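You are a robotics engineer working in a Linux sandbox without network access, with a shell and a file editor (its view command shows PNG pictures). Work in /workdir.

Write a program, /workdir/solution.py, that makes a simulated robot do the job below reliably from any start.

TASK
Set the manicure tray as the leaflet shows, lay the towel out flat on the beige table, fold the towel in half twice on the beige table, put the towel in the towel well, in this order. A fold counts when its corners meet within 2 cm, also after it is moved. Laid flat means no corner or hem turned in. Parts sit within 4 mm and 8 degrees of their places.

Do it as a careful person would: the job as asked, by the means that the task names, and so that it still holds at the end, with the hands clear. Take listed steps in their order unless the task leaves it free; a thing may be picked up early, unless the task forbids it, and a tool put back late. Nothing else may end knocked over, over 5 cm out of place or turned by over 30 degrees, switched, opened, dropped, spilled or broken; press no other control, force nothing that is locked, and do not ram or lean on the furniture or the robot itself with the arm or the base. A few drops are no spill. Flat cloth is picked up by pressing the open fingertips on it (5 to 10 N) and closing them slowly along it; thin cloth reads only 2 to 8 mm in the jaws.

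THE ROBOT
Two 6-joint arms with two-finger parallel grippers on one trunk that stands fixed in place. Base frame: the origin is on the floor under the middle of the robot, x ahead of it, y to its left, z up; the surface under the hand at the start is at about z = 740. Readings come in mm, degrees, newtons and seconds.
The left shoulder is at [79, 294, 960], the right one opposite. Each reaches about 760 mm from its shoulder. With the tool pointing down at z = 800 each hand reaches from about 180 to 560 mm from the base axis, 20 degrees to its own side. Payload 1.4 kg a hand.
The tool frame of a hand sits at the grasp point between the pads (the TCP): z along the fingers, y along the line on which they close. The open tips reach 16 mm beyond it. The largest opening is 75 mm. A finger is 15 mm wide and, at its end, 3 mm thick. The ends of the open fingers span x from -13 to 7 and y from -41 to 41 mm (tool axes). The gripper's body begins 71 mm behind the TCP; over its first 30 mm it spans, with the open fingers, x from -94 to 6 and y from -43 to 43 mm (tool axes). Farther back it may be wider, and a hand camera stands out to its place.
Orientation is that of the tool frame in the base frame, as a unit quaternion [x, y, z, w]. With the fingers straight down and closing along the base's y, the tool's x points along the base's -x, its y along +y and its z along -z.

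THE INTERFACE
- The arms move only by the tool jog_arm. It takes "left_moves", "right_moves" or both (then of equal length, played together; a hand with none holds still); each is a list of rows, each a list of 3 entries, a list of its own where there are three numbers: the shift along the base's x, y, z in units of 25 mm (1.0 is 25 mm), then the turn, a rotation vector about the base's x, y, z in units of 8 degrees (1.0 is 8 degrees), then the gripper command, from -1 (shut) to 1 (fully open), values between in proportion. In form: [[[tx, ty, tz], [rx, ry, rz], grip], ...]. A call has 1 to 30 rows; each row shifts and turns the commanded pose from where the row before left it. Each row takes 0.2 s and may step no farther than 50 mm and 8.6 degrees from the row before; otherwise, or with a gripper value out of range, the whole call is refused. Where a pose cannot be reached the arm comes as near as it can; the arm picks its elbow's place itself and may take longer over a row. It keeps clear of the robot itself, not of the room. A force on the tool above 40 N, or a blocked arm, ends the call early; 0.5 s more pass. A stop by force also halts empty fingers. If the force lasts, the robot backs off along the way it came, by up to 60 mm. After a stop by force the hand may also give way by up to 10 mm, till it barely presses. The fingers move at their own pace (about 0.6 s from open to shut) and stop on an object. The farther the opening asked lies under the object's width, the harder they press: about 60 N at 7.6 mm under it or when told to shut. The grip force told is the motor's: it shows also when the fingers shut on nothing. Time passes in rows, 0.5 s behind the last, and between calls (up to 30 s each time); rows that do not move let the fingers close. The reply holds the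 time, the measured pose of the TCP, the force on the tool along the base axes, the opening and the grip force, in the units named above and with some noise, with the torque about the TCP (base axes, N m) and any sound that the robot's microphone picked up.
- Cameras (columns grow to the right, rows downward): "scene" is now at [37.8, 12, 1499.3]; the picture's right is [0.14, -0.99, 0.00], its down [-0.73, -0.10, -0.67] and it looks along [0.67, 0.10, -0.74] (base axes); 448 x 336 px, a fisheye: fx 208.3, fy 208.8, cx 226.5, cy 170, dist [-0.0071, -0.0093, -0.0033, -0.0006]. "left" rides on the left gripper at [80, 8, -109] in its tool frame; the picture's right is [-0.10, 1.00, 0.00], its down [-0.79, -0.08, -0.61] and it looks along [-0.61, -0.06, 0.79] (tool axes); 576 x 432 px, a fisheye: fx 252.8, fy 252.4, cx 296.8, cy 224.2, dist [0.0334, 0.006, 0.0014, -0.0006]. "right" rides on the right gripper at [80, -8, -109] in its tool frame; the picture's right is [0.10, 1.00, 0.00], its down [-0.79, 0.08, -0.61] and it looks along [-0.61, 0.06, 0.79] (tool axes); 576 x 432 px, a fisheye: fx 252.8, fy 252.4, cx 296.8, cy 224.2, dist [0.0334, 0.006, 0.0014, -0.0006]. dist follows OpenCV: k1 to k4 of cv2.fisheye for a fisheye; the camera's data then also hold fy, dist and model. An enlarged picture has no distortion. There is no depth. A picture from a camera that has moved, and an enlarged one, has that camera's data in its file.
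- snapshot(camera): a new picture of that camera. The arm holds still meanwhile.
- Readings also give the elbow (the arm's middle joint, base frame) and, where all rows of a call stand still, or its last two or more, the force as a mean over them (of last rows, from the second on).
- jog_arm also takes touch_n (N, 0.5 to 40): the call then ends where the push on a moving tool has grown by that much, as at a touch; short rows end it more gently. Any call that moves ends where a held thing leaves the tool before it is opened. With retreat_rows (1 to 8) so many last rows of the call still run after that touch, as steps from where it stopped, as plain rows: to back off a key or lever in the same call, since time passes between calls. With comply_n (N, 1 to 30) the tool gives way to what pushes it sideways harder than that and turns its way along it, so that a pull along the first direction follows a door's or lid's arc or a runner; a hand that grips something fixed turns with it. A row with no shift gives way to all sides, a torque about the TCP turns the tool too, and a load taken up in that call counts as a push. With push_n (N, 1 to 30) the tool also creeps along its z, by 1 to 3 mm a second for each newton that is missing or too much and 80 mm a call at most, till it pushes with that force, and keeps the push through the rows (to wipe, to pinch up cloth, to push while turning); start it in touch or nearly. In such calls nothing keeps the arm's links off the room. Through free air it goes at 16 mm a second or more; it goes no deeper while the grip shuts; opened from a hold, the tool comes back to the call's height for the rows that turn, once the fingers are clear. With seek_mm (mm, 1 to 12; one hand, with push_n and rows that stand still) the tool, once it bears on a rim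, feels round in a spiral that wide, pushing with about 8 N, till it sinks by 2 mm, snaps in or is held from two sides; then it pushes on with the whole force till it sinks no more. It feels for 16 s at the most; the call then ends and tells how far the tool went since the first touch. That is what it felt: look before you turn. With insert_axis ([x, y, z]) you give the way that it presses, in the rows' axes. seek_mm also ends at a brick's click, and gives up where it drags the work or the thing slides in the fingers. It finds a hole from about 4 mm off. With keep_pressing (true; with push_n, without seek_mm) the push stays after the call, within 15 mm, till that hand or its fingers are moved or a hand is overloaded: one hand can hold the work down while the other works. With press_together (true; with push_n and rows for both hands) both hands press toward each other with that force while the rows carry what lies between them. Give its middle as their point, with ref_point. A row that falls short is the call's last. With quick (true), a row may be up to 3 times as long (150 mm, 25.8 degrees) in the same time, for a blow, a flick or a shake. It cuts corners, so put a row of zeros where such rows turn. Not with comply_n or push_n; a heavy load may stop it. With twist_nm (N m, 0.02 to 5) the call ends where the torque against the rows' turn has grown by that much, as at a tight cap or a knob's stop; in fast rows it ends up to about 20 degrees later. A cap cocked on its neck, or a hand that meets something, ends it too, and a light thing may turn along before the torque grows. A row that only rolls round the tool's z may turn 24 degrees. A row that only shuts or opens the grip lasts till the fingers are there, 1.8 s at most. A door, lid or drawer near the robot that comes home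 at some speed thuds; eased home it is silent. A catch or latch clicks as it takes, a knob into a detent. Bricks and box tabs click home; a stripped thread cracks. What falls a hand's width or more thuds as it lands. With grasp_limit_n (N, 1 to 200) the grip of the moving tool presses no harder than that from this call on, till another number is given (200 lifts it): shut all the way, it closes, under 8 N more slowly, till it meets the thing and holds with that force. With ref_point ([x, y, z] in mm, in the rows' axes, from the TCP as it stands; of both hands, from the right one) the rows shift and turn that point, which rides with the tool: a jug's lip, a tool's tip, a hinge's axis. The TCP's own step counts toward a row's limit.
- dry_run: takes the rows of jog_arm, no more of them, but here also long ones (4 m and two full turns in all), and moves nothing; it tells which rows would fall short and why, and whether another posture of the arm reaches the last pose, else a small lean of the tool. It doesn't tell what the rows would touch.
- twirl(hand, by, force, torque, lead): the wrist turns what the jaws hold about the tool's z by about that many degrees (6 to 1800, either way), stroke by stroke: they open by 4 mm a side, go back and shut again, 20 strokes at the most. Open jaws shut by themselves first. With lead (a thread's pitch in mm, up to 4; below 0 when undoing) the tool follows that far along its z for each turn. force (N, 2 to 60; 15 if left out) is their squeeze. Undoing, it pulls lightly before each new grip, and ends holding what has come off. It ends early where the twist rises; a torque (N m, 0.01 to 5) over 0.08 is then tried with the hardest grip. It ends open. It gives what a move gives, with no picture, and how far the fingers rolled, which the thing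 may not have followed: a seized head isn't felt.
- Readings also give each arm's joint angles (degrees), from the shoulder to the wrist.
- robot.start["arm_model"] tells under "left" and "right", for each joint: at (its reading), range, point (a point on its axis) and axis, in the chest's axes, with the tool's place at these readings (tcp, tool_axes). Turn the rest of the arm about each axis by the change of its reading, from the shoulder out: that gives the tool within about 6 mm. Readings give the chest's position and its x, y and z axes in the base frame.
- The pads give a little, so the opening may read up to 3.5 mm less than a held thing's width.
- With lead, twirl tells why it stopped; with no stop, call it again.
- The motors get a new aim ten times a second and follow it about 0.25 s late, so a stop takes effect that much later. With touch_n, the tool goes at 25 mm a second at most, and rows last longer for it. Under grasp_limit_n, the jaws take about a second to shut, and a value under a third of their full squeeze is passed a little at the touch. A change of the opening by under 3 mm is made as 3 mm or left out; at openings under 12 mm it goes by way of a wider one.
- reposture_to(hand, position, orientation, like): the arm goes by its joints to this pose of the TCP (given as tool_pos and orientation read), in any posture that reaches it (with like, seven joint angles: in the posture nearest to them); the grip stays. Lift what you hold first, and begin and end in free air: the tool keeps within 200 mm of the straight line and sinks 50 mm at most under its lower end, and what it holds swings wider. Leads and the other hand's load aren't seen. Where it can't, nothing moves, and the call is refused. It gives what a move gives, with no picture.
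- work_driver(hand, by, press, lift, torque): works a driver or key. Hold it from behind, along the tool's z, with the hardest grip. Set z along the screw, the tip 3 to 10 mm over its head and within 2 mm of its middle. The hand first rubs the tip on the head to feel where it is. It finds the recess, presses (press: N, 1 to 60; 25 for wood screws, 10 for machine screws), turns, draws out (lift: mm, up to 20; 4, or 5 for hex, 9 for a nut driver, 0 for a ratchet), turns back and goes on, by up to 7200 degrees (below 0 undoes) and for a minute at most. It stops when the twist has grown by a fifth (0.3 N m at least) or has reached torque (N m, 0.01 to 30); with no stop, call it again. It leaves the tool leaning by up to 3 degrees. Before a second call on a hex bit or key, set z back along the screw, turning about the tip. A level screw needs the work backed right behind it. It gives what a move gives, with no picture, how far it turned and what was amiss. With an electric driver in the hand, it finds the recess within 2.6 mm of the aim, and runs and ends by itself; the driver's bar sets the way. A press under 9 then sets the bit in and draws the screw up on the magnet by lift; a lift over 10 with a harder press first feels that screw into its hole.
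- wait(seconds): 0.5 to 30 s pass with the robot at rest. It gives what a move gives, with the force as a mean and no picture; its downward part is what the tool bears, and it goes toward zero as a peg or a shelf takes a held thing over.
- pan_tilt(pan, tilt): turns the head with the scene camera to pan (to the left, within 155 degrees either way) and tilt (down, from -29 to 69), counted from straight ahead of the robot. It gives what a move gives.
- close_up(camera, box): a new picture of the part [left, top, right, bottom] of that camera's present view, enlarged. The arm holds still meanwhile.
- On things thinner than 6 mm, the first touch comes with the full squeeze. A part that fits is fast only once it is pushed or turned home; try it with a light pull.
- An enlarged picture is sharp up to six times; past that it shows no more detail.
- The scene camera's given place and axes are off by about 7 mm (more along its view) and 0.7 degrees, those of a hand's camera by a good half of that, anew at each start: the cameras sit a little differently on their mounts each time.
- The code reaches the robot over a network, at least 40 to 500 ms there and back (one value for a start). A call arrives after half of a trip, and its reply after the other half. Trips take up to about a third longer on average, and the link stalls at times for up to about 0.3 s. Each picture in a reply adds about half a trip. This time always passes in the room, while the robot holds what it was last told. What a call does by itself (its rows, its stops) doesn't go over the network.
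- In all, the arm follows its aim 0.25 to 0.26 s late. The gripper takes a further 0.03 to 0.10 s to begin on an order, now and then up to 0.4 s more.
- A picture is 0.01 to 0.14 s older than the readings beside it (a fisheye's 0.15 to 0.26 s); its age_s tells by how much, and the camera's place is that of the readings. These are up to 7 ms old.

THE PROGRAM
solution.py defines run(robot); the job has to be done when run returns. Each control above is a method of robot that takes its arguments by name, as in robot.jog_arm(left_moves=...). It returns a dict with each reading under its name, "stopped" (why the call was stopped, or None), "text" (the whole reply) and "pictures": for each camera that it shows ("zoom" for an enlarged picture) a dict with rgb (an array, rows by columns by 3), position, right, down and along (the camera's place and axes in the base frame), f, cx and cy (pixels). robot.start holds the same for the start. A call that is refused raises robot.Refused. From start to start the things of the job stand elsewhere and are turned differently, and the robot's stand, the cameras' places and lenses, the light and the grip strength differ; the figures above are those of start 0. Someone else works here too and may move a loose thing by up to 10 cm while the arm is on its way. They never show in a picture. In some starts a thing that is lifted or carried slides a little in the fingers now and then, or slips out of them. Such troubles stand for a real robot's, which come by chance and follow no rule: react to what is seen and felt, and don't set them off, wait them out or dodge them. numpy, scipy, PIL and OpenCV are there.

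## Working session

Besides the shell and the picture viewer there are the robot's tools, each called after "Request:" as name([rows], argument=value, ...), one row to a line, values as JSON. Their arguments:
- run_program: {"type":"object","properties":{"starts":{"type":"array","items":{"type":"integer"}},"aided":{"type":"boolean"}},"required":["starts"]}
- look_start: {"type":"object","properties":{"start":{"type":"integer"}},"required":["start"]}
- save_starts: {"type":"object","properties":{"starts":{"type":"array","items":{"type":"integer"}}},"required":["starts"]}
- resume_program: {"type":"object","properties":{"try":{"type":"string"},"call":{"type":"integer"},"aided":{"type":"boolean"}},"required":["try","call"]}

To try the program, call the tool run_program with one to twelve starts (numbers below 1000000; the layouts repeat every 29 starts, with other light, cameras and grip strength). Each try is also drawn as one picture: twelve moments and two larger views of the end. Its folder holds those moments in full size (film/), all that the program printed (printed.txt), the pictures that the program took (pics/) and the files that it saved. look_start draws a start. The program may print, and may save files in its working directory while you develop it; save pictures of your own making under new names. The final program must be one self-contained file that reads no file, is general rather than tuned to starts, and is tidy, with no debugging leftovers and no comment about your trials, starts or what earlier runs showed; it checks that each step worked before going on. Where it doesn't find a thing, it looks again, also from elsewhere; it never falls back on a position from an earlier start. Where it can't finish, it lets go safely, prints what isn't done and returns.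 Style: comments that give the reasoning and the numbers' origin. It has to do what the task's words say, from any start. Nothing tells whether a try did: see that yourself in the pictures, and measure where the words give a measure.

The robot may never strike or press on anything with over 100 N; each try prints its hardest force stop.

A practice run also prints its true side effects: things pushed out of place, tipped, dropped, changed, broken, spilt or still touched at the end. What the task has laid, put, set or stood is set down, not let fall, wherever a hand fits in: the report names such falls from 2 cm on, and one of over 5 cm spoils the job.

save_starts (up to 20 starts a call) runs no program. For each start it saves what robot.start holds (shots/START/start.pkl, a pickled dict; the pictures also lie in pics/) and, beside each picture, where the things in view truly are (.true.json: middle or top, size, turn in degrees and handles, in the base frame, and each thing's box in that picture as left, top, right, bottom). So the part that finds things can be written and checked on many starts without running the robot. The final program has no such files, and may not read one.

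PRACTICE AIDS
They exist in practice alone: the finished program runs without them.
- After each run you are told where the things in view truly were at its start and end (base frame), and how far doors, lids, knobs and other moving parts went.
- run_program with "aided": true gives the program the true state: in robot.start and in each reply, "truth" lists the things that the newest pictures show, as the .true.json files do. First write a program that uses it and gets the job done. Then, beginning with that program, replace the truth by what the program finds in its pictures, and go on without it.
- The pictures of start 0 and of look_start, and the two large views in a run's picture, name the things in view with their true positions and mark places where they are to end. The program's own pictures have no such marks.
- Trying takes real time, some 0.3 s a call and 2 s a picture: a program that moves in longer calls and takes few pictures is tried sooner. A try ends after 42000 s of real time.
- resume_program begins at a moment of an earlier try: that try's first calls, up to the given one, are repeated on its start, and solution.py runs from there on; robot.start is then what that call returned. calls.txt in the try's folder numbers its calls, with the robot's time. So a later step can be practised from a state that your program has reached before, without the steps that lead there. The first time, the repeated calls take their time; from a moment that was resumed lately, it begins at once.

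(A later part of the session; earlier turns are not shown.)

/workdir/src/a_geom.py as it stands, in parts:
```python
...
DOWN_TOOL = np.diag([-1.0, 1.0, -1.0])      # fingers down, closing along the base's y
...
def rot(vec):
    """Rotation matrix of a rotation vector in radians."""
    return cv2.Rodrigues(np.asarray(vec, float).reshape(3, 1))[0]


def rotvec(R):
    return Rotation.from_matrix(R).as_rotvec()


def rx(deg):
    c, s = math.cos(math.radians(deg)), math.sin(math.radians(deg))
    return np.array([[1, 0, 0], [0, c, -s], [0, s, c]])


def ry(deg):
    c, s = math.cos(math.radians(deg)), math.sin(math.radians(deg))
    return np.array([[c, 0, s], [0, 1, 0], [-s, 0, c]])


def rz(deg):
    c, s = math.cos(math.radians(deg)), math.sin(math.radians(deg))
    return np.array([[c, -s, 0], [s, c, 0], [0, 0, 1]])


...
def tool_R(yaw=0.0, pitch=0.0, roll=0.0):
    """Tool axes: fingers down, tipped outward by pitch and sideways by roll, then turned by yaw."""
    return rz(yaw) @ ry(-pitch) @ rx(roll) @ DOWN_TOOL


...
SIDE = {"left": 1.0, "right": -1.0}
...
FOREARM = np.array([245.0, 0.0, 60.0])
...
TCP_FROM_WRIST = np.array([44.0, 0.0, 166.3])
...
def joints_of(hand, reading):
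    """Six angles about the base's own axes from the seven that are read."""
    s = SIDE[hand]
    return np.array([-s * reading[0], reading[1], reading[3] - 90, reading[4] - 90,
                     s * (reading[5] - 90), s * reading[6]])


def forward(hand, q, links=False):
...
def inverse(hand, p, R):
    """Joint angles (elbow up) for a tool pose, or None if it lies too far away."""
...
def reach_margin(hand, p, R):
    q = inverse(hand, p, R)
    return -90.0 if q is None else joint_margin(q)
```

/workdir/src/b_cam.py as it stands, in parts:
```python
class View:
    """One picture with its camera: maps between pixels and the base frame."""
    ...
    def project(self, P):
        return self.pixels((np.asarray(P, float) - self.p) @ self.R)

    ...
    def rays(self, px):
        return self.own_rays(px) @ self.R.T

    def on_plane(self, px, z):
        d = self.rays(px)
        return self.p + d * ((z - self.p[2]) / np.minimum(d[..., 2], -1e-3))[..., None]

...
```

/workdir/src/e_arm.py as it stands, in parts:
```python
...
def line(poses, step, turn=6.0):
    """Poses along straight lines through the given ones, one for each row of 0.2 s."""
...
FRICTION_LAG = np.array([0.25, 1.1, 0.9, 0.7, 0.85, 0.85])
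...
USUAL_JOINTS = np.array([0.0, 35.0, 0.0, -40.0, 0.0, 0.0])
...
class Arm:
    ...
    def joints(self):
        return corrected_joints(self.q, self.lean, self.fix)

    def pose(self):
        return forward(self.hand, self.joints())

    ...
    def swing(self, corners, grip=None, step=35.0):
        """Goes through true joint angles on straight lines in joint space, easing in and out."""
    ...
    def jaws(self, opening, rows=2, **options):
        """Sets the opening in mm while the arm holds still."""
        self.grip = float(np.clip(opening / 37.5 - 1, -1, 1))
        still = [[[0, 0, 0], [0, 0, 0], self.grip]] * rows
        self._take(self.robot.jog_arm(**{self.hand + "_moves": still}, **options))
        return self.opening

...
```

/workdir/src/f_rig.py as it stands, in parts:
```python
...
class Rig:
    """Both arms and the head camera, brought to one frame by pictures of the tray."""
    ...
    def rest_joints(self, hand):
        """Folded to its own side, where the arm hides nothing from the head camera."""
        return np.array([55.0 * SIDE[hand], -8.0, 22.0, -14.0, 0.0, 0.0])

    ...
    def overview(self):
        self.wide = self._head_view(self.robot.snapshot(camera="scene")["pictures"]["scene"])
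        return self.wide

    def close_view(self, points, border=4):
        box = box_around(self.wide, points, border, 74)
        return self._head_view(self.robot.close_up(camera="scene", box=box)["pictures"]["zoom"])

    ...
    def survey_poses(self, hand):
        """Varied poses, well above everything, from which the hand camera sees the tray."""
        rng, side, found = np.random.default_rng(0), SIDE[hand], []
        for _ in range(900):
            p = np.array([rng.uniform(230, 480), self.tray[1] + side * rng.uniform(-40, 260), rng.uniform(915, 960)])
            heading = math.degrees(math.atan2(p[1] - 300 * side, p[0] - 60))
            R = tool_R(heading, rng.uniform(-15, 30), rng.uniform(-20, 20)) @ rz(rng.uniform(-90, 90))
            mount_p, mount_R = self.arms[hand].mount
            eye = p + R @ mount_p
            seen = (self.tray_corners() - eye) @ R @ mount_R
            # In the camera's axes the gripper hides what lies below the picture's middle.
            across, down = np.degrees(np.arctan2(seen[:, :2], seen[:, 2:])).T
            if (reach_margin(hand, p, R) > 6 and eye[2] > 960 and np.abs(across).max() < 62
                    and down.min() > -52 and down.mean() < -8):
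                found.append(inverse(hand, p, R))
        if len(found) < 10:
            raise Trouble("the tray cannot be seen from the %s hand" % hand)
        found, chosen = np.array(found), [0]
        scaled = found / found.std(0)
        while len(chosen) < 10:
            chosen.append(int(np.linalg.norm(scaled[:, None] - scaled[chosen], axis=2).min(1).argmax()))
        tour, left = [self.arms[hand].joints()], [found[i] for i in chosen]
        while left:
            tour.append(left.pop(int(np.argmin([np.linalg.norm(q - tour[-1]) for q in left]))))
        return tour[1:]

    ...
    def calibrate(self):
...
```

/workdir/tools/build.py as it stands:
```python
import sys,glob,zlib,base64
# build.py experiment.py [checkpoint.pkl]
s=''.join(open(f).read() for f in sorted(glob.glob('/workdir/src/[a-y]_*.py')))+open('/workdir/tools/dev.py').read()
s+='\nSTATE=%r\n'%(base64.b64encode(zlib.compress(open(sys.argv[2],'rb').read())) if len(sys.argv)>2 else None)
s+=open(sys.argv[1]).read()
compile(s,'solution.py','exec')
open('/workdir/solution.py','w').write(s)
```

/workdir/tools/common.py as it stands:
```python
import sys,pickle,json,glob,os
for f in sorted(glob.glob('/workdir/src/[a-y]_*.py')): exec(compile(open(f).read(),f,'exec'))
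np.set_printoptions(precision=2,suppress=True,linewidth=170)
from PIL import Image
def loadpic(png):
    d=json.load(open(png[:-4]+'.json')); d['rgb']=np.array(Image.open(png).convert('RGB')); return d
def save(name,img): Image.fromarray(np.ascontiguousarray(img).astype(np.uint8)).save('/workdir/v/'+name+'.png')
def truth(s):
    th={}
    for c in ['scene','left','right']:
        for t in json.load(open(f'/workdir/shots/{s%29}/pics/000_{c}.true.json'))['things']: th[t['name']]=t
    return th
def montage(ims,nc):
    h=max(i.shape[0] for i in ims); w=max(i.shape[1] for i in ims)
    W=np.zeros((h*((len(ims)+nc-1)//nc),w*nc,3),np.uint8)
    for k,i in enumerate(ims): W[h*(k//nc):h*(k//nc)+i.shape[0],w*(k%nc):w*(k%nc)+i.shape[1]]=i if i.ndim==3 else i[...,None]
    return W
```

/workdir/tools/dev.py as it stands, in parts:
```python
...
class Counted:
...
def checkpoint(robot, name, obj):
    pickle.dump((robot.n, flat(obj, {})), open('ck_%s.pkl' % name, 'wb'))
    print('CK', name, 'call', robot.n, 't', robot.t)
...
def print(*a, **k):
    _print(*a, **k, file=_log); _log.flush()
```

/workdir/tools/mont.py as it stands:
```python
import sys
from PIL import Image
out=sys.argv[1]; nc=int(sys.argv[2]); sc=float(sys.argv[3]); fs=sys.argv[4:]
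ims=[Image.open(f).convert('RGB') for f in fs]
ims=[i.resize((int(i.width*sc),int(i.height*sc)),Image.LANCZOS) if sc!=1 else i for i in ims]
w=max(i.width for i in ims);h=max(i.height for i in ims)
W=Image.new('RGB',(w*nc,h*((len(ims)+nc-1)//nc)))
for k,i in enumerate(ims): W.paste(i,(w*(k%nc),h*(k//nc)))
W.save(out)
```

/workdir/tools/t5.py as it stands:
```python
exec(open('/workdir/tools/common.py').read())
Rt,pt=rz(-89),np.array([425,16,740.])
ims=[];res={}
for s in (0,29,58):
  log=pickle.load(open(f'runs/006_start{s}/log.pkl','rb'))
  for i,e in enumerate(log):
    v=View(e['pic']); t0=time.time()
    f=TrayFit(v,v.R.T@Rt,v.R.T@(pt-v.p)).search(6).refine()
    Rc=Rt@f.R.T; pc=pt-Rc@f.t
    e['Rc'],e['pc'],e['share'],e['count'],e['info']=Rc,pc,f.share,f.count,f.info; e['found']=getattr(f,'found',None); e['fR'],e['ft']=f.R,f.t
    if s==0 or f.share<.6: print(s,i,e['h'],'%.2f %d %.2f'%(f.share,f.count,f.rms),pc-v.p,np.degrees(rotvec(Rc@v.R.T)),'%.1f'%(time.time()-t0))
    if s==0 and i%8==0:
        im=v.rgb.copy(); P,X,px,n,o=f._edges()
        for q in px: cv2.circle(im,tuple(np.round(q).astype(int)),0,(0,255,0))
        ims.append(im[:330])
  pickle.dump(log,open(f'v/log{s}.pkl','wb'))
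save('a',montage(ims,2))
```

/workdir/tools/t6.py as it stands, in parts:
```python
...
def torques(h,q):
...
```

```bash
cd /workdir; grep -v stopped runs/008_start0/log.txt | tail -n +7 | cut -c1-200; grep stopped runs/008_start0/log.txt | cut -c1-100; ls runs/008_start4/film;  python3 tools/mont.py v/a.png 2 1 runs/008_start4/film/0[79]*.png
```

```text
go [-103.8  -62.8  208.2] (np.float64(240.92763853838687), 31.35786091762373)
settle 2 [-111.5  -60.8  187.1] (np.float64(226.12911544807716), 22.267811221730476)
  z 770 [-30.1 -18.8 882. ] [-0.2 -0.7  0.4] [ 0.1  0.2 -0.   0.1 -0.1 -0. ] [ 5.7 -3.3  7.8]
  z 760 [ -5.7 -11.  876.2] [-0.4 -0.9 -0.8] [ 0.1  0.1 -0.   0.   0.1  0.1] [ 6.  -8.2  4.6]
  z 755 [  5.3 -11.7 874.5] [-0.7 -1.9  0.2] [ 0.1  0.3  0.  -0.1  0.  -0. ] [  5.3 -10.2   2.5]
  z 750 [ 16.3 -10.6 872.1] [ 0.  -0.6  0.1] [ 0.1  0.   0.1 -0.1 -0.   0. ] [  5.3 -12.4   0.5]
  z 745 [ 19.1  -9.3 871.6] [-0.9 -0.9 -1.3] [ 0.1  0.1 -0.   0.   0.  -0.1] [  5.5 -13.   -0.2]
  z 740 [ 23.   -8.9 871.1] [-0.5 -0.8 -0.2] [ 0.1  0.2 -0.1  0.1 -0.1 -0. ] [  6.  -13.6  -0.9]
  z 735 [ 29.7  -6.4 869.7] [-0.5 -1.  -0.3] [ 0.1  0.   0.1 -0.1 -0.   0. ] [  6.6 -14.7  -1.6]
up [26.5 -9.8 72.1]
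go [-131.8  -33.6   90.6] (np.float64(163.4642516195374), 53.22142418016209)
settle 2 [-128.3  -38.8   92.8] (np.float64(163.02161624696024), 49.664977888686956)
  z 770 [-113.6  -51.7  884.6] [-1.9 -1.   0.1] [ 0.1 -0.1  0.1 -0.4  0.  -0. ] [ -6.1   2.  -39.8]
  z 760 [-109.7  -57.2  877.5] [-1.   0.  -0.3] [ 0.1 -0.  -0.1 -0.  -0.  -0.1] [ -6.7   4.8 -34.5]
  z 755 [-103.   -58.2  867.5] [0.5 0.1 0.4] [ 0.  -0.1  0.1 -0.2  0.1  0.1] [ -6.2   6.9 -29.5]
  z 750 [-84.5 -56.7 846.9] [ 0.8 -1.1  0.3] [ 0.   0.  -0.  -0.3  0.1 -0. ] [ -5.3   7.2 -24.5]
  z 745 [-41.3 -50.  811.3] [ 0.3 -1.2  0.6] [ 0.1 -0.1  0.2 -0.3  0.1  0.1] [ -5.6   4.1 -11.7]
  z 740 [-21.3 -51.5 800.7] [-0.5 -0.5 -0.4] [ 0.1  0.1 -0.1 -0.1 -0.1 -0.1] [-4.7  3.6 -6.2]
  z 735 [ -3.8 -50.7 792.3] [-0.8 -0.4  0.7] [ 0.1 -0.1  0.1 -0.3  0.1  0. ] [-4.2  2.7 -2.1]
up [-11.  -47.   -2.7]
go [-1.9 -4.   1.7] (np.float64(4.748946883940231), 0.8748320762322244)
settle 5 [-0.  -2.1 -0.3] (np.float64(2.0726693154037577), 0.5947986309386649)
  z 770 [  9.3  -1.1 793.6] [ 0.1 -0.7  4.9] [ 0.6  3.1  1.5 -1.3  0.7  1. ] [ 0.9 -2.1 -0.7]
  z 760 [ 13.6  -3.7 786.3] [ 0.4 -1.   5.4] [ 1.1  3.3  1.4 -0.7  0.4  0.8] [ 1.3 -2.8 -0.9]
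  z 755 [ 13.3  -8.1 775.2] [ 0.7 -1.3  4.4] [ 1.4  2.5  1.6 -0.8 -0.4  0.7] [ 0.6 -2.2 -1.4]
  z 750 [  9.7  -7.9 762.3] [ 1.1 -1.2  3.7] [ 1.4  1.8  1.5 -0.9  0.4  0.6] [ 0.7 -1.2 -1. ]
  z 745 [  8.9  -8.3 757.7] [ 2.  -0.5  3.3] [ 1.3  2.   1.3 -1.  -0.7  0.7] [ 0.5 -1.1 -1.2]
  z 740 [  8.8  -8.4 753.5] [-1.6 -2.4  6.6] [ 1.3  2.2  1.1 -1.  -0.6  0.7] [ 0.4 -1.2 -1.2]
  z 735 [  8.6  -8.5 753.3] [-2.1 -2.2  7.1] [ 1.3  2.8  1.1 -1.6  0.6  0.5] [ 0.4 -1.2 -1. ]
up [ 0.4 -3.9 -6.3]
The left arm stopped: stopped in row 10 (left hand): the force on the tool passed its limit at 54 N 
The left arm stopped: stopped in row 4 (left hand): the force on the tool passed its limit at 61 N (
The left arm stopped: stopped in row 24 (left hand): the arm was blocked; the commanded pose is now 
The left arm stopped: stopped in row 9 (left hand): the arm was blocked (forearm on something outsid
The left arm stopped: stopped in row 9 (left hand): the arm was blocked (forearm on something outsid
The left arm stopped: stopped in row 9 (left hand): the arm was blocked (forearm on something outsid
The left arm stopped: stopped in row 8 (left hand): the arm was blocked (forearm on something outsid
The left arm stopped: stopped in row 8 (left hand): the arm was blocked (forearm on something outsid
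The left arm stopped: stopped in row 10 (left hand): the arm was blocked (forearm on something outsi
The left arm stopped: stopped in row 4 (left hand): the arm was blocked (forearm on something outsid
The left arm stopped: stopped in row 4 (left hand): the arm was blocked; the commanded pose is now t
The left arm stopped: stopped in row 4 (left hand): the arm was blocked; the commanded pose is now t
The left arm stopped: stopped in row 3 (left hand): the arm was blocked; the commanded pose is now t
The left arm stopped: stopped in row 3 (left hand): the arm was blocked; the commanded pose is now t
The left arm stopped: stopped in row 8 (left hand): the arm was blocked; the commanded pose is now t
The left arm stopped: stopped in row 6 (left hand): the arm was blocked (hand on something outside);
The left arm stopped: stopped in row 6 (left hand): the arm was blocked; the commanded pose is now t
The left arm stopped: stopped in row 7 (left hand): the arm was blocked; the commanded pose is now t
The left arm stopped: stopped in row 13 (left hand): the arm was blocked (hand on something outside)
The left arm stopped: stopped in row 9 (left hand): the arm was blocked (forearm on something outsid
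The left arm stopped: stopped in row 10 (left hand): the arm was blocked (hand on something outside)
The left arm stopped: stopped in row 7 (left hand): the arm was blocked; the commanded pose is now t
00_0s.png
01_13s.png
02_36s.png
03_52s.png
04_73s.png
05_93s.png
06_113s.png
07_123s.png
08_145s.png
09_170s.png
10_203s.png
11_238s.png
```

View /workdir/v/a.png

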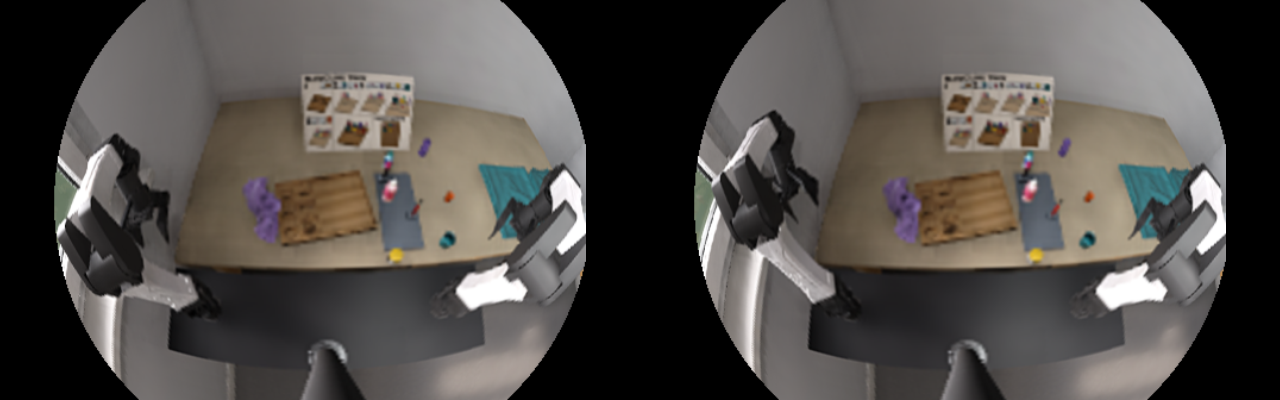

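```bash
cd /workdir; cat > exp5.py <<'E'
def run(robot):
    robot=Counted(robot); rig=Rig(robot)
    a=rig.arms['left']
    a.swing([np.array([-35,-8,22,-14,0,0.])])
    robot.pan_tilt(pan=60,tilt=45)
    robot.snapshot(camera='scene'); robot.close_up(camera='scene',box=[100,40,350,290])
    robot.pan_tilt(pan=-70,tilt=45)
    robot.snapshot(camera='scene')
    for p,R in (([300,200,930],tool_R(80,20)),([430,200,900],tool_R(90,25)),([300,200,860],tool_R(90,25)),([400,250,900],tool_R(0,15))):
        a.swing([inverse('left',np.array(p,float),R)]); a.jaws(75); robot.snapshot(camera='left')
E
python3 tools/build.py exp5.py
```

```text
(no output)
```

Request:
run_program(starts=[0], aided=true)

```text
start 0: the program ran to its end; ended at 25 s after 18 calls; force stops 0; side effects: none; picture: runs/009_start0/film.png
truly, at the start (base frame, mm): manicure tray middle [425.0, 16.0, 752.0], turned -89.0 degrees; hand lotion bottle middle [605.0, -326.0, 768.0], turned -117.0 degrees; cleanser bottle middle [430.0, -504.0, 782.0], turned 74.0 degrees; shine block middle [542.0, -382.0, 782.0], turned 152.0 degrees; salon file middle [522.0, -215.0, 805.0], turned -90.0 degrees; soaking cup middle [308.0, -430.0, 761.0], turned -95.0 degrees; cuticle cream jar middle [244.0, -225.0, 766.0], turned -176.0 degrees; dappen pot middle [470.0, -406.0, 758.0], turned 161.0 degrees; cuticle pusher middle [375.0, -295.0, 806.0], turned -90.0 degrees; towel middle [410.0, 228.0, 764.0], its own corners [[500.0, 294.0, 744.0], [417.0, 238.0, 743.0], [254.0, 177.0, 750.0], [454.0, 303.0, 762.0]], 28% lying open; beige table top [627.0, -390.0, 740.0], turned -90.0 degrees; towel well top [363.0, 15.0, 746.0], turned -89.0 degrees; manicure board middle [410.0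, -255.0, 754.0], turned -90.0 degrees
truly, at the end (base frame, mm): manicure tray middle [425.0, 16.0, 752.0], turned -89.0 degrees; hand lotion bottle middle [605.0, -326.0, 768.0], turned -117.0 degrees; cleanser bottle middle [430.0, -504.0, 782.0], turned 74.0 degrees; shine block middle [542.0, -382.0, 782.0], turned 152.0 degrees; salon file middle [522.0, -215.0, 805.0], turned -90.0 degrees; soaking cup middle [308.0, -430.0, 761.0], turned -95.0 degrees; cuticle cream jar middle [244.0, -225.0, 766.0], turned -176.0 degrees; dappen pot middle [470.0, -406.0, 758.0], turned 161.0 degrees; cuticle pusher middle [375.0, -295.0, 806.0], turned -90.0 degrees; towel middle [410.0, 228.0, 764.0], its own corners [[500.0, 294.0, 744.0], [417.0, 238.0, 743.0], [254.0, 177.0, 750.0], [454.0, 303.0, 762.0]], 28% lying open; beige table top [627.0, -390.0, 740.0], turned -90.0 degrees; towel well top [363.0, 15.0, 746.0], turned -89.0 degrees; manicure board middle [410.0, -255.0, 754.0], turned -90.0 degrees
```

```bash
cd /workdir; d=$(ls -d runs/* | tail -1); ls $d/pics/*.png | tail -n +4; python3 tools/mont.py v/a.png 3 0.9 $(ls $d/pics/*.png | tail -n +5)
```

```text
runs/009_start0/pics/003_scene.png
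runs/009_start0/pics/004_zoom.png
runs/009_start0/pics/006_scene.png
runs/009_start0/pics/010_left.png
runs/009_start0/pics/013_left.png
runs/009_start0/pics/017_left.png
runs/009_start0/pics/021_left.png
```

View /workdir/v/a.png

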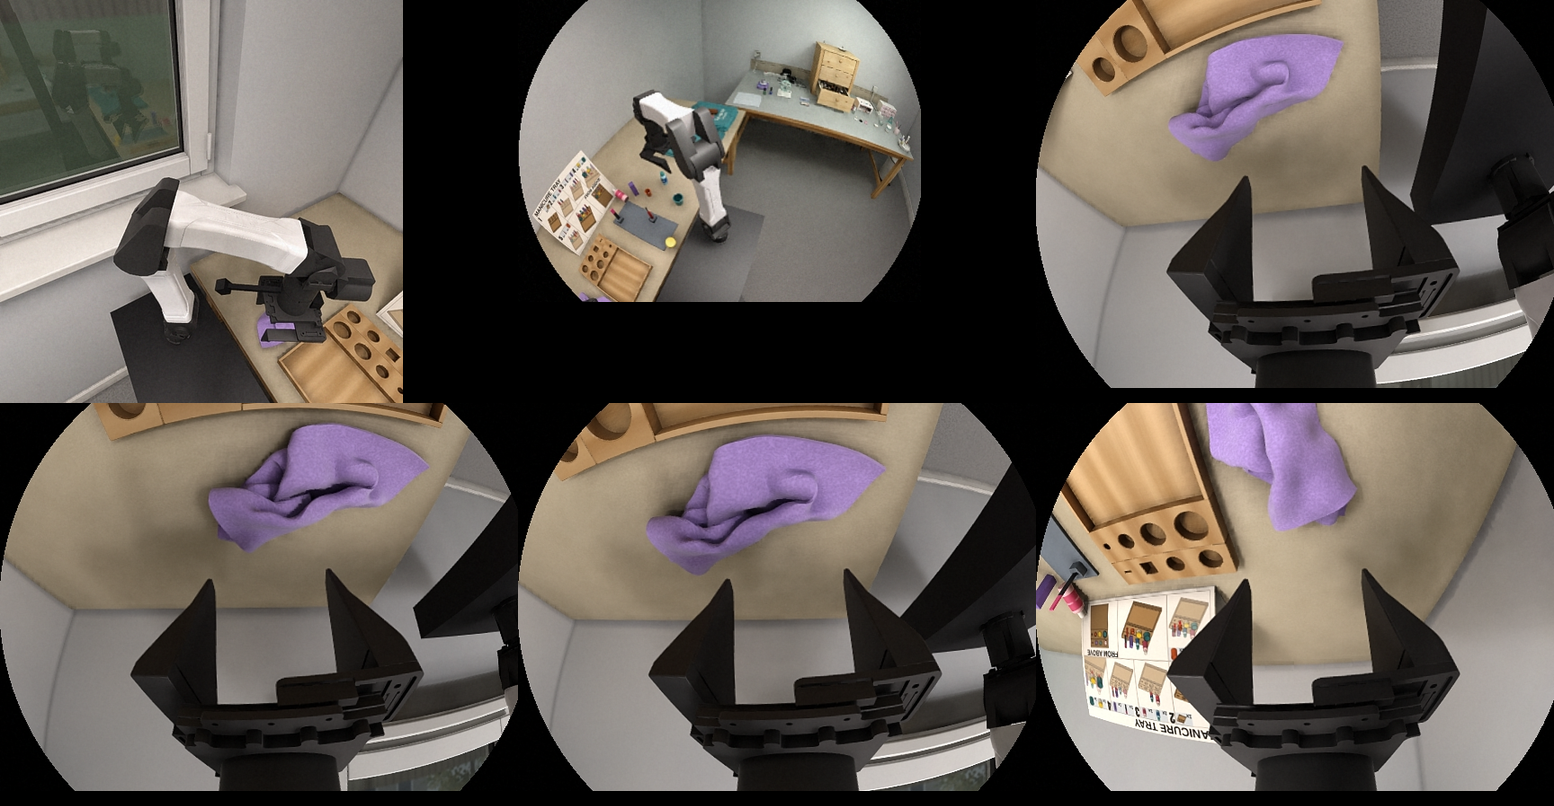

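```bash
cd /workdir; cat > tools/t9.py <<'E'
exec(open('/workdir/tools/common.py').read())
d='runs/009_start0/pics/'
a=View(loadpic(d+'004_zoom.png')); b=View(loadpic(d+'017_left.png')); c=View(loadpic(d+'013_left.png'))
A=cv2.resize(a.rgb[120:448,0:400],None,fx=2,fy=2,interpolation=cv2.INTER_CUBIC); B=cv2.resize(b.rgb[300:432,360:576],None,fx=3.7,fy=3.7,interpolation=cv2.INTER_CUBIC)
save('a',montage([A,B],2)); print(a.p,b.p,c.p)
E
python3 tools/t9.py
```

```text
[  -2.4   75.5 1503.4] [334.4  77.6 940.2] [418.5  81.6 966.2]
```

View /workdir/v/a.png

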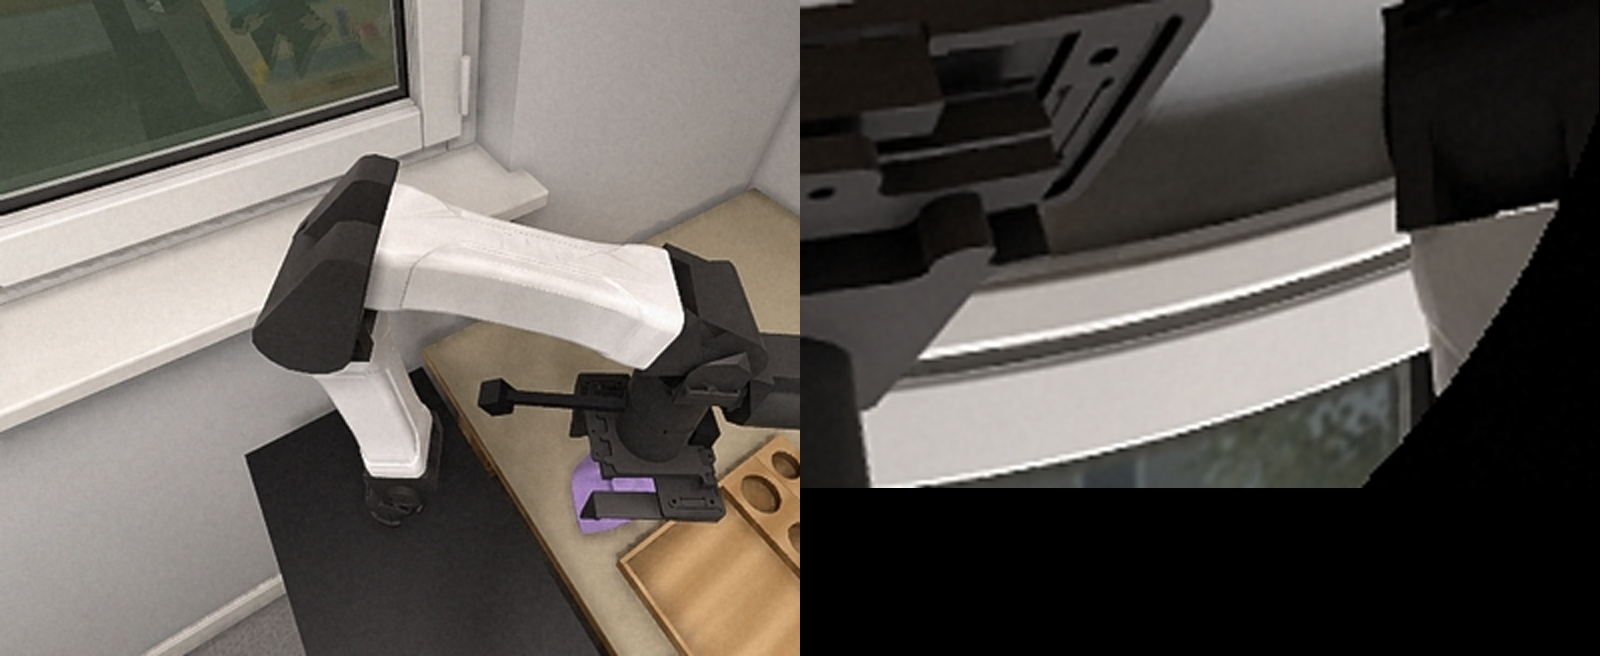

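```bash
cd /workdir; cat > tools/t9.py <<'E'
exec(open('/workdir/tools/common.py').read())
d='runs/009_start0/pics/'
a=View(loadpic(d+'004_zoom.png')); b=View(loadpic(d+'017_left.png'))
A=lambda x,y: np.array([x/2,y/2+120]); B=lambda x,y: np.array([(x-800)/3.7+360,y/3.7+300])
print('table corner',a.on_plane(A(422,352),740),a.on_plane(A(755,190),740))
print('skirting foot',a.on_plane(A(283,594),0),a.on_plane(A(175,654),0))
for z in (900,930,950,970,1000): print(z,'sill tip',a.on_plane(A(548,193),z),'edge',a.on_plane(A(0,417),z),'wall',a.on_plane(A(525,172),z))
for z in (850,880,900): print('plate',a.on_plane(A(245,455),z),a.on_plane(A(420,367),z),a.on_plane(A(605,654),z))
for px in (B(1100,252),B(1100,265),B(1300,208),B(1200,110)):
    r=b.rays(px); print([b.p+r*(y-b.p[1])/r[1] for y in (480,540)])
E
python3 tools/t9.py
```

```text
table corner [194.24 525.05 740.  ] [1012.8   525.67  740.  ]
skirting foot [-205.99  536.49    0.  ] [-447.47  545.85    0.  ]
900 sill tip [485.99 603.3  900.  ] edge [-320.09  600.96  900.  ] wall [485.14 670.14 900.  ]
930 sill tip [461.71 577.06 930.  ] edge [-304.3   574.84  930.  ] wall [460.9  640.57 930.  ]
950 sill tip [445.52 559.56 950.  ] edge [-293.77  557.42  950.  ] wall [444.74 620.86 950.  ]
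970 sill tip [429.34 542.07 970.  ] edge [-283.24  540.    970.  ] wall [428.58 601.15 970.  ]
1000 sill tip [ 405.05  515.83 1000.  ] edge [-267.44  513.88 1000.  ] wall [ 404.34  571.59 1000.  ]
plate [-87.49 438.97 850.  ] [152.48 440.43 850.  ] [162.92  73.03 850.  ]
plate [-83.58 422.28 880.  ] [145.37 423.68 880.  ] [155.33  73.14 880.  ]
plate [-80.98 411.16 900.  ] [140.63 412.51 900.  ] [150.27  73.22 900.  ]
[array([ 150.97,  480.  , 1001.99]), array([ 123.62,  540.  , 1011.2 ])]
[array([ 151.68,  480.  , 1007.59]), array([ 124.43,  540.  , 1017.64])]
[array([  45.42,  480.  , 1007.36]), array([   2.33,  540.  , 1017.38])]
[array([ 91.2, 480. , 950.8]), array([ 54.93, 540.  , 952.39])]
```

```bash
cd /workdir; python3 - <<'E'
s=open('src/f_rig.py').read()
s=s.replace('''        """Folded to its own side, where the arm hides nothing from the head camera."""
        return np.array([55.0 * SIDE[hand], -8.0, 22.0, -14.0, 0.0, 0.0])''','''        """Raised and drawn back, where the arm hides nothing from the head camera."""
        return np.array([0.0, -45.0, 5.0, -35.0, 0.0, 0.0])''')
s=s.replace("""            if (reach_margin(hand, p, R) > 6 and eye[2] > 960""","""            if (reach_margin(hand, p, R) > 6 and eye[2] > 960 and max(eye[1], p[1], (p - R @ TCP_FROM_WRIST)[1]) < 300""")
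open('src/f_rig.py','w').write(s)
E
python3 - <<'E'
exec(open('/workdir/tools/common.py').read())
print(forward('left',np.array([0,-45,5,-35,0,0.]),True))
for r in (0,90,-90): print(reach_margin('right',np.array([480,-100,1250.]),tool_R(15,125)@rz(r)))
E
cat > exp6.py <<'E'
def run(robot):
    robot=Counted(robot); rig=Rig(robot); t0=time.time()
    rig.calibrate(); print('time',time.time()-t0, robot.truth['manicure tray'])
    for h,a in rig.arms.items(): print(h,np.round(a.fix,2).tolist())
    print(rig.head_fix[0],np.degrees(rotvec(rig.head_fix[1])))
    checkpoint(robot,'cal',rig)
    a=rig.arms['right']; out=[]
    robot.pan_tilt(pan=-20,tilt=35)
    for r,g in ((0,75),(90,75),(-90,75),(0,0),(0,40)):
        a.swing([inverse('right',np.array([480,-200,1250.]),tool_R(0,125)@rz(r))]); a.jaws(g,rows=4)
        v=rig.overview(); p,R=a.pose()
        out.append((a.joints(),rig.close_view(p+np.array([[x,y,z] for x in (-100,110) for y in (-90,90) for z in (30,-260)])@R.T).__dict__))
    pickle.dump(out,open('grip.pkl','wb'))
E
python3 tools/build.py exp6.py
```

```text
(array([ 263.16,  300.  , 1245.43]), array([[-0.26,  0.  ,  0.97],
       [ 0.  ,  1.  ,  0.  ],
       [-0.97,  0.  , -0.26]]), [array([ 80., 300., 960.]), array([-106.68,  300.  , 1146.68]), array([  42.44,  300.  , 1350.12]), array([ 113.92,  300.  , 1330.97])])
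20.49603335255486
12.791888841699176
11.149071206653758
```

Request:
run_program(starts=[0], aided=true)

```text
start 0: the program ran to its end; ended at 138 s after 92 calls; force stops 0; side effects: none; picture: runs/010_start0/film.png
truly, at the start (base frame, mm): manicure tray middle [425.0, 16.0, 752.0], turned -89.0 degrees; hand lotion bottle middle [605.0, -326.0, 768.0], turned -117.0 degrees; cleanser bottle middle [430.0, -504.0, 782.0], turned 74.0 degrees; shine block middle [542.0, -382.0, 782.0], turned 152.0 degrees; salon file middle [522.0, -215.0, 805.0], turned -90.0 degrees; soaking cup middle [308.0, -430.0, 761.0], turned -95.0 degrees; cuticle cream jar middle [244.0, -225.0, 766.0], turned -176.0 degrees; dappen pot middle [470.0, -406.0, 758.0], turned 161.0 degrees; cuticle pusher middle [375.0, -295.0, 806.0], turned -90.0 degrees; towel middle [410.0, 228.0, 764.0], its own corners [[500.0, 294.0, 744.0], [417.0, 238.0, 743.0], [254.0, 177.0, 750.0], [454.0, 303.0, 762.0]], 28% lying open; beige table top [627.0, -390.0, 740.0], turned -90.0 degrees; towel well top [363.0, 15.0, 746.0], turned -89.0 degrees; manicure board middle [410.0, -255.0, 754.0], turned -90.0 degrees
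truly, at the end (base frame, mm): manicure tray middle [425.0, 16.0, 752.0], turned -89.0 degrees; hand lotion bottle middle [605.0, -326.0, 768.0], turned -117.0 degrees; cleanser bottle middle [430.0, -504.0, 782.0], turned 74.0 degrees; shine block middle [542.0, -382.0, 782.0], turned 152.0 degrees; salon file middle [522.0, -215.0, 805.0], turned -90.0 degrees; soaking cup middle [308.0, -430.0, 761.0], turned -95.0 degrees; cuticle cream jar middle [244.0, -225.0, 766.0], turned -176.0 degrees; dappen pot middle [470.0, -406.0, 758.0], turned 161.0 degrees; cuticle pusher middle [375.0, -295.0, 806.0], turned -90.0 degrees; towel middle [410.0, 228.0, 764.0], its own corners [[500.0, 294.0, 744.0], [417.0, 238.0, 743.0], [254.0, 177.0, 750.0], [454.0, 303.0, 762.0]], 28% lying open; towel well top [363.0, 15.0, 746.0], turned -89.0 degrees
```

```bash
cd /workdir; d=$(ls -d runs/* | tail -1); cut -c1-250 $d/log.txt; cat > tools/t10.py <<'E'
exec(open('/workdir/tools/common.py').read())
d=sorted(glob.glob('runs/*'))[-1]; ims=[]
for k,(q,vd) in enumerate(pickle.load(open(d+'/grip.pkl','rb'))):
    if k==2: continue
    v=object.__new__(View); v.__dict__=vd; p,R=forward('right',q)
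    a,z=np.meshgrid(np.arange(-130,130,.6667),np.arange(-300,30,.6667))
    P=np.stack([a,a*0,z],-1) if k in(1,2) else np.stack([a*0-44*np.clip(-z/70,0,1),a,z],-1)
    im=cv2.remap(v.rgb,v.project(p+P@R.T).astype(np.float32),None,cv2.INTER_CUBIC); im=(255*(im/255.)**.55).astype(np.uint8)
    for t in range(-120,130,20):
        cv2.line(im,(int((t+130)*1.5),0),(int((t+130)*1.5),500),(0,90,255) if t else (255,0,0))
        if t%40==0: cv2.putText(im,str(t),(int((t+130)*1.5)-10,490),0,.35,(255,0,0))
    for t in range(-280,30,20):
        cv2.line(im,(0,int((t+300)*1.5)),(400,int((t+300)*1.5)),(0,90,255) if t else (255,0,0)); cv2.putText(im,str(t),(0,int((t+300)*1.5)),0,.35,(255,0,0))
    ims.append(im)
save('a',montage(ims,4))
E
python3 tools/t10.py
```

```text
DBG calib 20 [3.9 1.5 1.6 1.5 0.8 1.2 1.2 0.8 0.8 1.1 1.6 0.8 1.2 0.6 0.6 1.  1.5 0.8 1.2 1.3] [426.1   3.4 -90.9] [425.   28.2 -89. ]
time 98.1672933101654 {'name': 'manicure tray', 'centre': [425.0, 16.0, 752.0], 'size': [230.0, 310.0, 24.0], 'yaw': -89.0, 'tilt': 0, 'foot_top_z': [740.0, 764.0]}
left [-1.63, 0.22, -0.07, -1.61, 0.71, 2.57, -0.16, -0.18, -0.01, -0.11, -0.08, -0.06, 0.0, 0.0, -0.0, -0.0, 0.0, 0.0, -0.99, -3.62, -3.06, -0.14, 0.1, 0.04]
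right [-1.43, 0.3, 0.82, 1.64, -2.25, -1.17, -0.17, -0.18, -0.01, -0.14, -0.05, -0.07, 0.0, 0.0, -0.0, -0.0, 0.0, -0.0, 3.86, 1.95, 1.02, -0.1, -0.08, -0.03]
[ 6.7  3.5 -4.2] [0.4 1.3 1.5]
CK cal call 70 t 103.4
```

View /workdir/v/a.png

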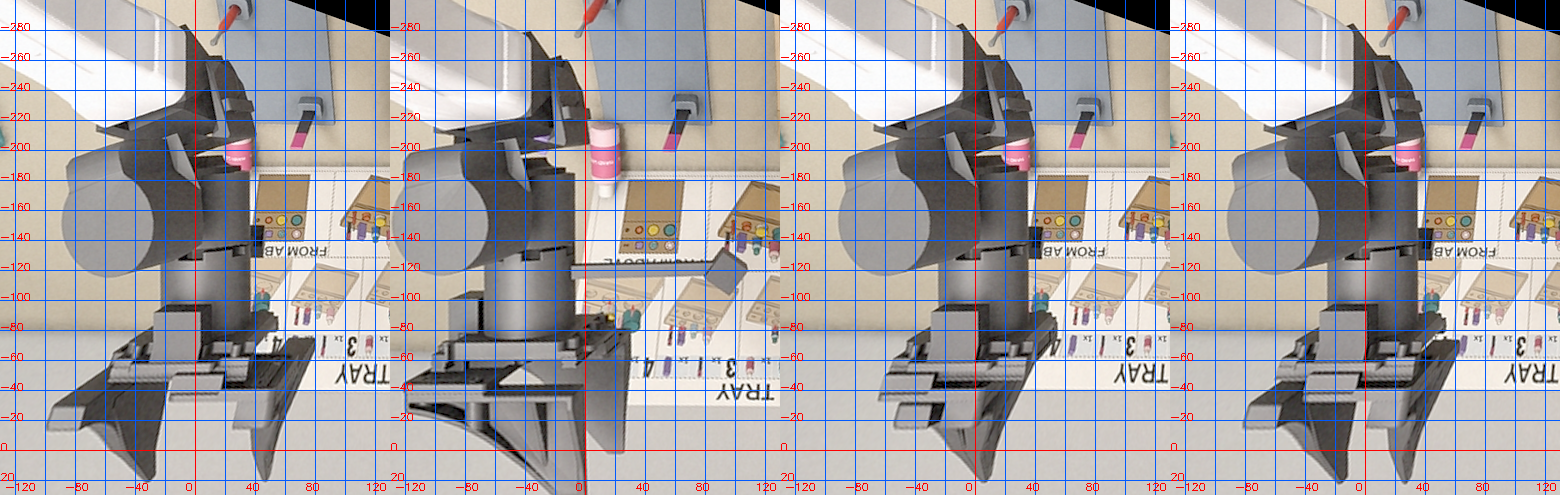

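```bash
cd /workdir; python3 tools/t5.py > /dev/null; cat > tools/t11.py <<'E'
exec(open('/workdir/tools/common.py').read())
exec(open('tools/t6.py').read().split('for s in (0,29,58)')[0].split('\n',1)[1])
def fk2(h,q,L,tilts):
    R=rot(np.radians([tilts[0],tilts[1],0]))@rz(q[0]); p=np.array([60,300*SIDE[h],960.])+L[:3]+R[:,0]*20
    R=R@rx(tilts[2])@ry(q[1]); p=p+R[:,2]*(264+L[3]); R=R@rx(tilts[3])@rz(tilts[4])@ry(q[2]); p=p+R@(FOREARM+[L[4],L[5],0]); R=R@rx(tilts[5])@ry(q[3]); p=p-R[:,2]*(74+L[6])
    R=R@rx(q[4])@rz(q[5])@DOWN_TOOL; return p+R@TCP_FROM_WRIST,R
for h in SIDE:
    D=[]
    for k,s in enumerate((0,29,58)):
      log=[e for e in pickle.load(open(f'v/log{s}.pkl','rb')) if e['h']==h]
      Q=[joints_of(h,e['r'][h+'_joint angles']) for e in log]; V=[View(e['pic']) for e in log]
      mp=np.mean([forward(h,q)[1].T@(v.p-forward(h,q)[0]) for v,q in zip(V,Q)],0); mR=Rotation.from_matrix([forward(h,q)[1].T@v.R for v,q in zip(V,Q)]).mean().as_matrix()
      print(mp,end=' ')
      for v,e in zip(V,log):
        R=v.R@mR.T; q=inverse(h,v.p-R@mp,R); D.append((k,q,e,torques(h,q),np.clip((inverse(h,e['cp'],e['cR'])-q)/(.6*FRICTION_LAG),-1,1),mp,mR))
    print()
    groups={'grav':(6,2),'sgn':(6,.5),'len':(7,3),'tilt':(6,.5),'scale':(6,.02),'sin1':(12,1),'sin2':(12,.5)}
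    for use in ([],['grav'],['sgn'],['len'],['tilt'],['scale'],['sin2'],['grav','len'],['grav','tilt'],['grav','sgn','scale'],['grav','sin1','sin2'],list(groups)):
        def res(x):
            g={k:np.zeros(n) for k,(n,_) in groups.items()}; i=33; pri=[x[:6]/3,x[6:12]/.3,x[12:30]/np.tile([4,4,4,.4,.4,.4],3),x[30:33]/.4]
            for k in use: n,sd=groups[k]; g[k]=x[i:i+n]; i+=n; pri.append(g[k]/sd)
            out=[]
            for k,q,e,tq,sg,mp,mR in D:
                r=np.radians(q); m=x[12+6*k:18+6*k]
                p,R=fk2(h,q+x[:6]+x[6:12]*sg+g['grav']*tq+g['sgn']*np.tanh(tq/.1)+g['scale']*(q-USUAL_JOINTS)+g['sin1'][:6]*np.sin(r)+g['sin1'][6:]*np.cos(r)+g['sin2'][:6]*np.sin(2*r)+g['sin2'][6:]*np.cos(2*r),g['len'],g['tilt'])
                pc=p+R@(mp+m[:3]); Rc=R@rot(np.radians(m[3:]))@mR
                W=rz(x[32]); pc=W@(pc-[425,16,0])+[425+x[30],16+x[31],0]; Rc=W@Rc
                kk=np.array([0,0,135.]); M=Rc@e['Rc'].T; out.append(np.r_[pc+Rc@kk-e['pc']-e['Rc']@kk,5*np.degrees((M-M.T)[[2,0,1],[1,2,0]]/2)])
            res.g=g
            return np.r_[np.ravel(out),np.concatenate(pri)]
        o=optimize.least_squares(res,np.zeros(33+sum(groups[k][0] for k in use)),max_nfev=6); r=o.fun[:6*len(D)].reshape(-1,6); res(o.x)
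        print(h,use,'mm',r[:,:3].std(0),'deg',r[:,3:].std(0)/5, res.g[use[-1]] if 0<len(use)<3 else '', o.x[:12] if not use else '')
E
python3 tools/t11.py
```

```text
[  79.66    9.12 -109.26] [  79.65    9.16 -109.36] [  79.63    9.19 -109.24] 
left [] mm [0.82 0.72 1.33] deg [0.16 0.14 0.16]  [-0.51 -0.74  1.63 -2.4   0.67  2.27 -0.17 -0.12 -0.26 -0.19 -0.14 -0.04]
left ['grav'] mm [0.83 0.78 1.28] deg [0.14 0.12 0.16] [-0.    0.05 -0.07  0.54  0.33 -2.07] 
left ['sgn'] mm [0.84 0.69 1.34] deg [0.14 0.11 0.16] [ 0.   -0.02  0.04  0.19 -0.   -0.33] 
left ['len'] mm [0.42 0.55 1.24] deg [0.15 0.11 0.17] [-5.48  1.27 -1.69 -1.54 -1.72 -1.34 -0.86] 
left ['tilt'] mm [0.75 0.75 0.96] deg [0.13 0.14 0.07] [ 0.18 -0.68  0.18  0.05 -0.    0.04] 
left ['scale'] mm [0.72 0.66 1.29] deg [0.14 0.09 0.18] [ 0.01 -0.01 -0.02 -0.02  0.   -0.  ] 
left ['sin2'] mm [0.67 0.63 1.25] deg [0.14 0.1  0.17] [ 0.31  0.18 -0.58 -0.15  0.03 -0.03  0.14  0.63 -0.06 -0.48 -0.1  -0.04] 
left ['grav', 'len'] mm [0.43 0.57 1.21] deg [0.12 0.07 0.16] [-5.78  1.4  -0.   -1.39 -2.   -1.12  0.99] 
left ['grav', 'tilt'] mm [0.7  0.81 0.63] deg [0.1  0.14 0.07] [ 0.22 -0.91  0.05  0.04  0.01  0.04] 
left ['grav', 'sgn', 'scale'] mm [0.78 0.65 1.25] deg [0.14 0.08 0.16]  
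left ['grav', 'sin1', 'sin2'] mm [0.72 0.63 1.22] deg [0.14 0.09 0.17]  
left ['grav', 'sgn', 'len', 'tilt', 'scale', 'sin1', 'sin2'] mm [0.36 0.46 0.34] deg [0.06 0.07 0.06]  
[  80.27   -9.07 -110.66] [  80.29   -9.03 -110.66] [  80.3    -9.   -110.75] 
right [] mm [0.93 0.92 1.  ] deg [0.27 0.15 0.16]  [-0.18  0.88 -0.47  2.19 -2.26 -1.32 -0.19 -0.16  0.01  0.01 -0.17 -0.08]
right ['grav'] mm [0.94 0.87 0.79] deg [0.19 0.14 0.15] [ 0.   -0.09  0.02  0.55 -0.04 -1.46] 
right ['sgn'] mm [0.9  0.89 1.02] deg [0.2  0.14 0.15] [-0.    0.02 -0.02  0.35 -0.04 -0.15] 
right ['len'] mm [0.61 0.62 0.87] deg [0.26 0.17 0.15] [ 7.65  1.84 -5.04 -0.61 -0.89 -1.08 -2.44] 
right ['tilt'] mm [0.81 0.71 0.71] deg [0.16 0.14 0.12] [-0.16 -1.32  0.38 -0.2  -0.26 -0.11] 
right ['scale'] mm [0.86 0.72 0.76] deg [0.18 0.15 0.2 ] [-0.01 -0.01  0.   -0.01 -0.    0.  ] 
right ['sin2'] mm [0.82 0.7  0.72] deg [0.18 0.15 0.2 ] [-0.16 -0.04  0.01 -0.32 -0.03  0.1   0.23  0.47 -0.23 -0.17 -0.44  0.02] 
right ['grav', 'len'] mm [0.56 0.61 0.85] deg [0.18 0.14 0.15] [ 6.97  1.93 -3.78  0.18 -2.43 -2.63 -1.22] 
right ['grav', 'tilt'] mm [0.72 0.67 0.56] deg [0.11 0.13 0.11] [ 0.21 -1.29  0.1  -0.22 -0.3  -0.15] 
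right ['grav', 'sgn', 'scale'] mm [0.73 0.7  0.78] deg [0.18 0.14 0.2 ]  
right ['grav', 'sin1', 'sin2'] mm [0.75 0.7  0.68] deg [0.18 0.15 0.19]  
right ['grav', 'sgn', 'len', 'tilt', 'scale', 'sin1', 'sin2'] mm [0.39 0.51 0.47] deg [0.1  0.13 0.08]  
```

```bash
cd /workdir; cat > tools/t12.py <<'E'
exec(open('/workdir/tools/common.py').read())
def feats(q):
    r=np.radians(q); ph=r[1]+r[2]+r[3]
    return np.array([r[0],math.sin(r[1]),math.cos(r[1]+r[2]),math.sin(ph),math.sin(r[4])*math.cos(ph),math.sin(ph)*math.sin(r[5])+math.cos(ph)*math.cos(r[5])*math.sin(r[4])])
for h in SIDE:
    D=[]
    for k,s in enumerate((0,29,58)):
      log=[e for e in pickle.load(open(f'v/log{s}.pkl','rb')) if e['h']==h]
      Q=[joints_of(h,e['r'][h+'_joint angles']) for e in log]; V=[View(e['pic']) for e in log]
      mp=np.mean([forward(h,q)[1].T@(v.p-forward(h,q)[0]) for v,q in zip(V,Q)],0); mR=Rotation.from_matrix([forward(h,q)[1].T@v.R for v,q in zip(V,Q)]).mean().as_matrix()
      for v,e in zip(V,log):
        R=v.R@mR.T; q=inverse(h,v.p-R@mp,R); D.append((k,q,e,feats(q),np.clip((inverse(h,e['cp'],e['cR'])-q)/(.6*FRICTION_LAG),-1,1),mp,mR))
    B=np.array([60,300*SIDE[h],900.])
    def res(x):
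        out=[]
        for k,q,e,tq,sg,mp,mR in D:
            m=x[23+6*k:29+6*k]
            p,R=forward(h,q+x[:6]+x[6:12]*sg+x[12:18]*tq); T=rot(np.radians([x[21],x[22],0])); p=T@(p-B)+B+x[18:21]; R=T@R
            pc=p+R@(mp+m[:3]); Rc=R@rot(np.radians(m[3:]))@mR
            kk=np.array([0,0,135.]); M=Rc@e['Rc'].T; out.append(np.r_[pc+Rc@kk-e['pc']-e['Rc']@kk,5*np.degrees((M-M.T)[[2,0,1],[1,2,0]]/2)])
        return np.r_[np.ravel(out),.5*x/np.r_[[3]*6,[.3]*6,[1]*6,5,5,5,1,1,np.tile([4,4,4,.4,.4,.4],3)]]
    o=optimize.least_squares(res,np.zeros(41),max_nfev=8); r=o.fun[:6*len(D)].reshape(-1,6); x=o.x
    print(h,'mm',r[:,:3].std(0),'deg',r[:,3:].std(0)/5,'\n',x[:6],x[6:12],x[12:18],x[18:23],'\n',x[23:])
E
python3 tools/t12.py
```

```text
left mm [0.38 0.51 0.38] deg [0.08 0.08 0.08] 
 [ 0.01  0.57 -0.66 -1.36 -0.11  2.62] [-0.15 -0.05 -0.02 -0.03 -0.11 -0.07] [-0.25  0.28  0.31 -0.85 -0.61 -0.16] [-8.46  1.78 -1.64  0.27 -1.  ] 
 [-1.08 -3.35 -2.63 -0.28 -0.   -0.23  2.75 -2.1  -2.07 -0.05  0.2   0.17 -2.43 -0.06  0.58 -0.25 -0.14  0.13]
right mm [0.59 0.53 0.63] deg [0.11 0.14 0.1 ] 
 [ 1.01  1.61 -0.69  2.24 -1.54 -1.39] [-0.17 -0.11 -0.04 -0.01 -0.12 -0.09] [-0.19 -0.13  0.37 -0.82 -0.69  0.11] [11.23 -4.62 -1.91  0.1  -1.22] 
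 [ 3.81  2.25  2.64 -0.05 -0.08  0.17  3.58  0.06 -6.81  0.27  0.16  0.06  6.39  1.16 -0.12  0.12 -0.41 -0.3 ]
```

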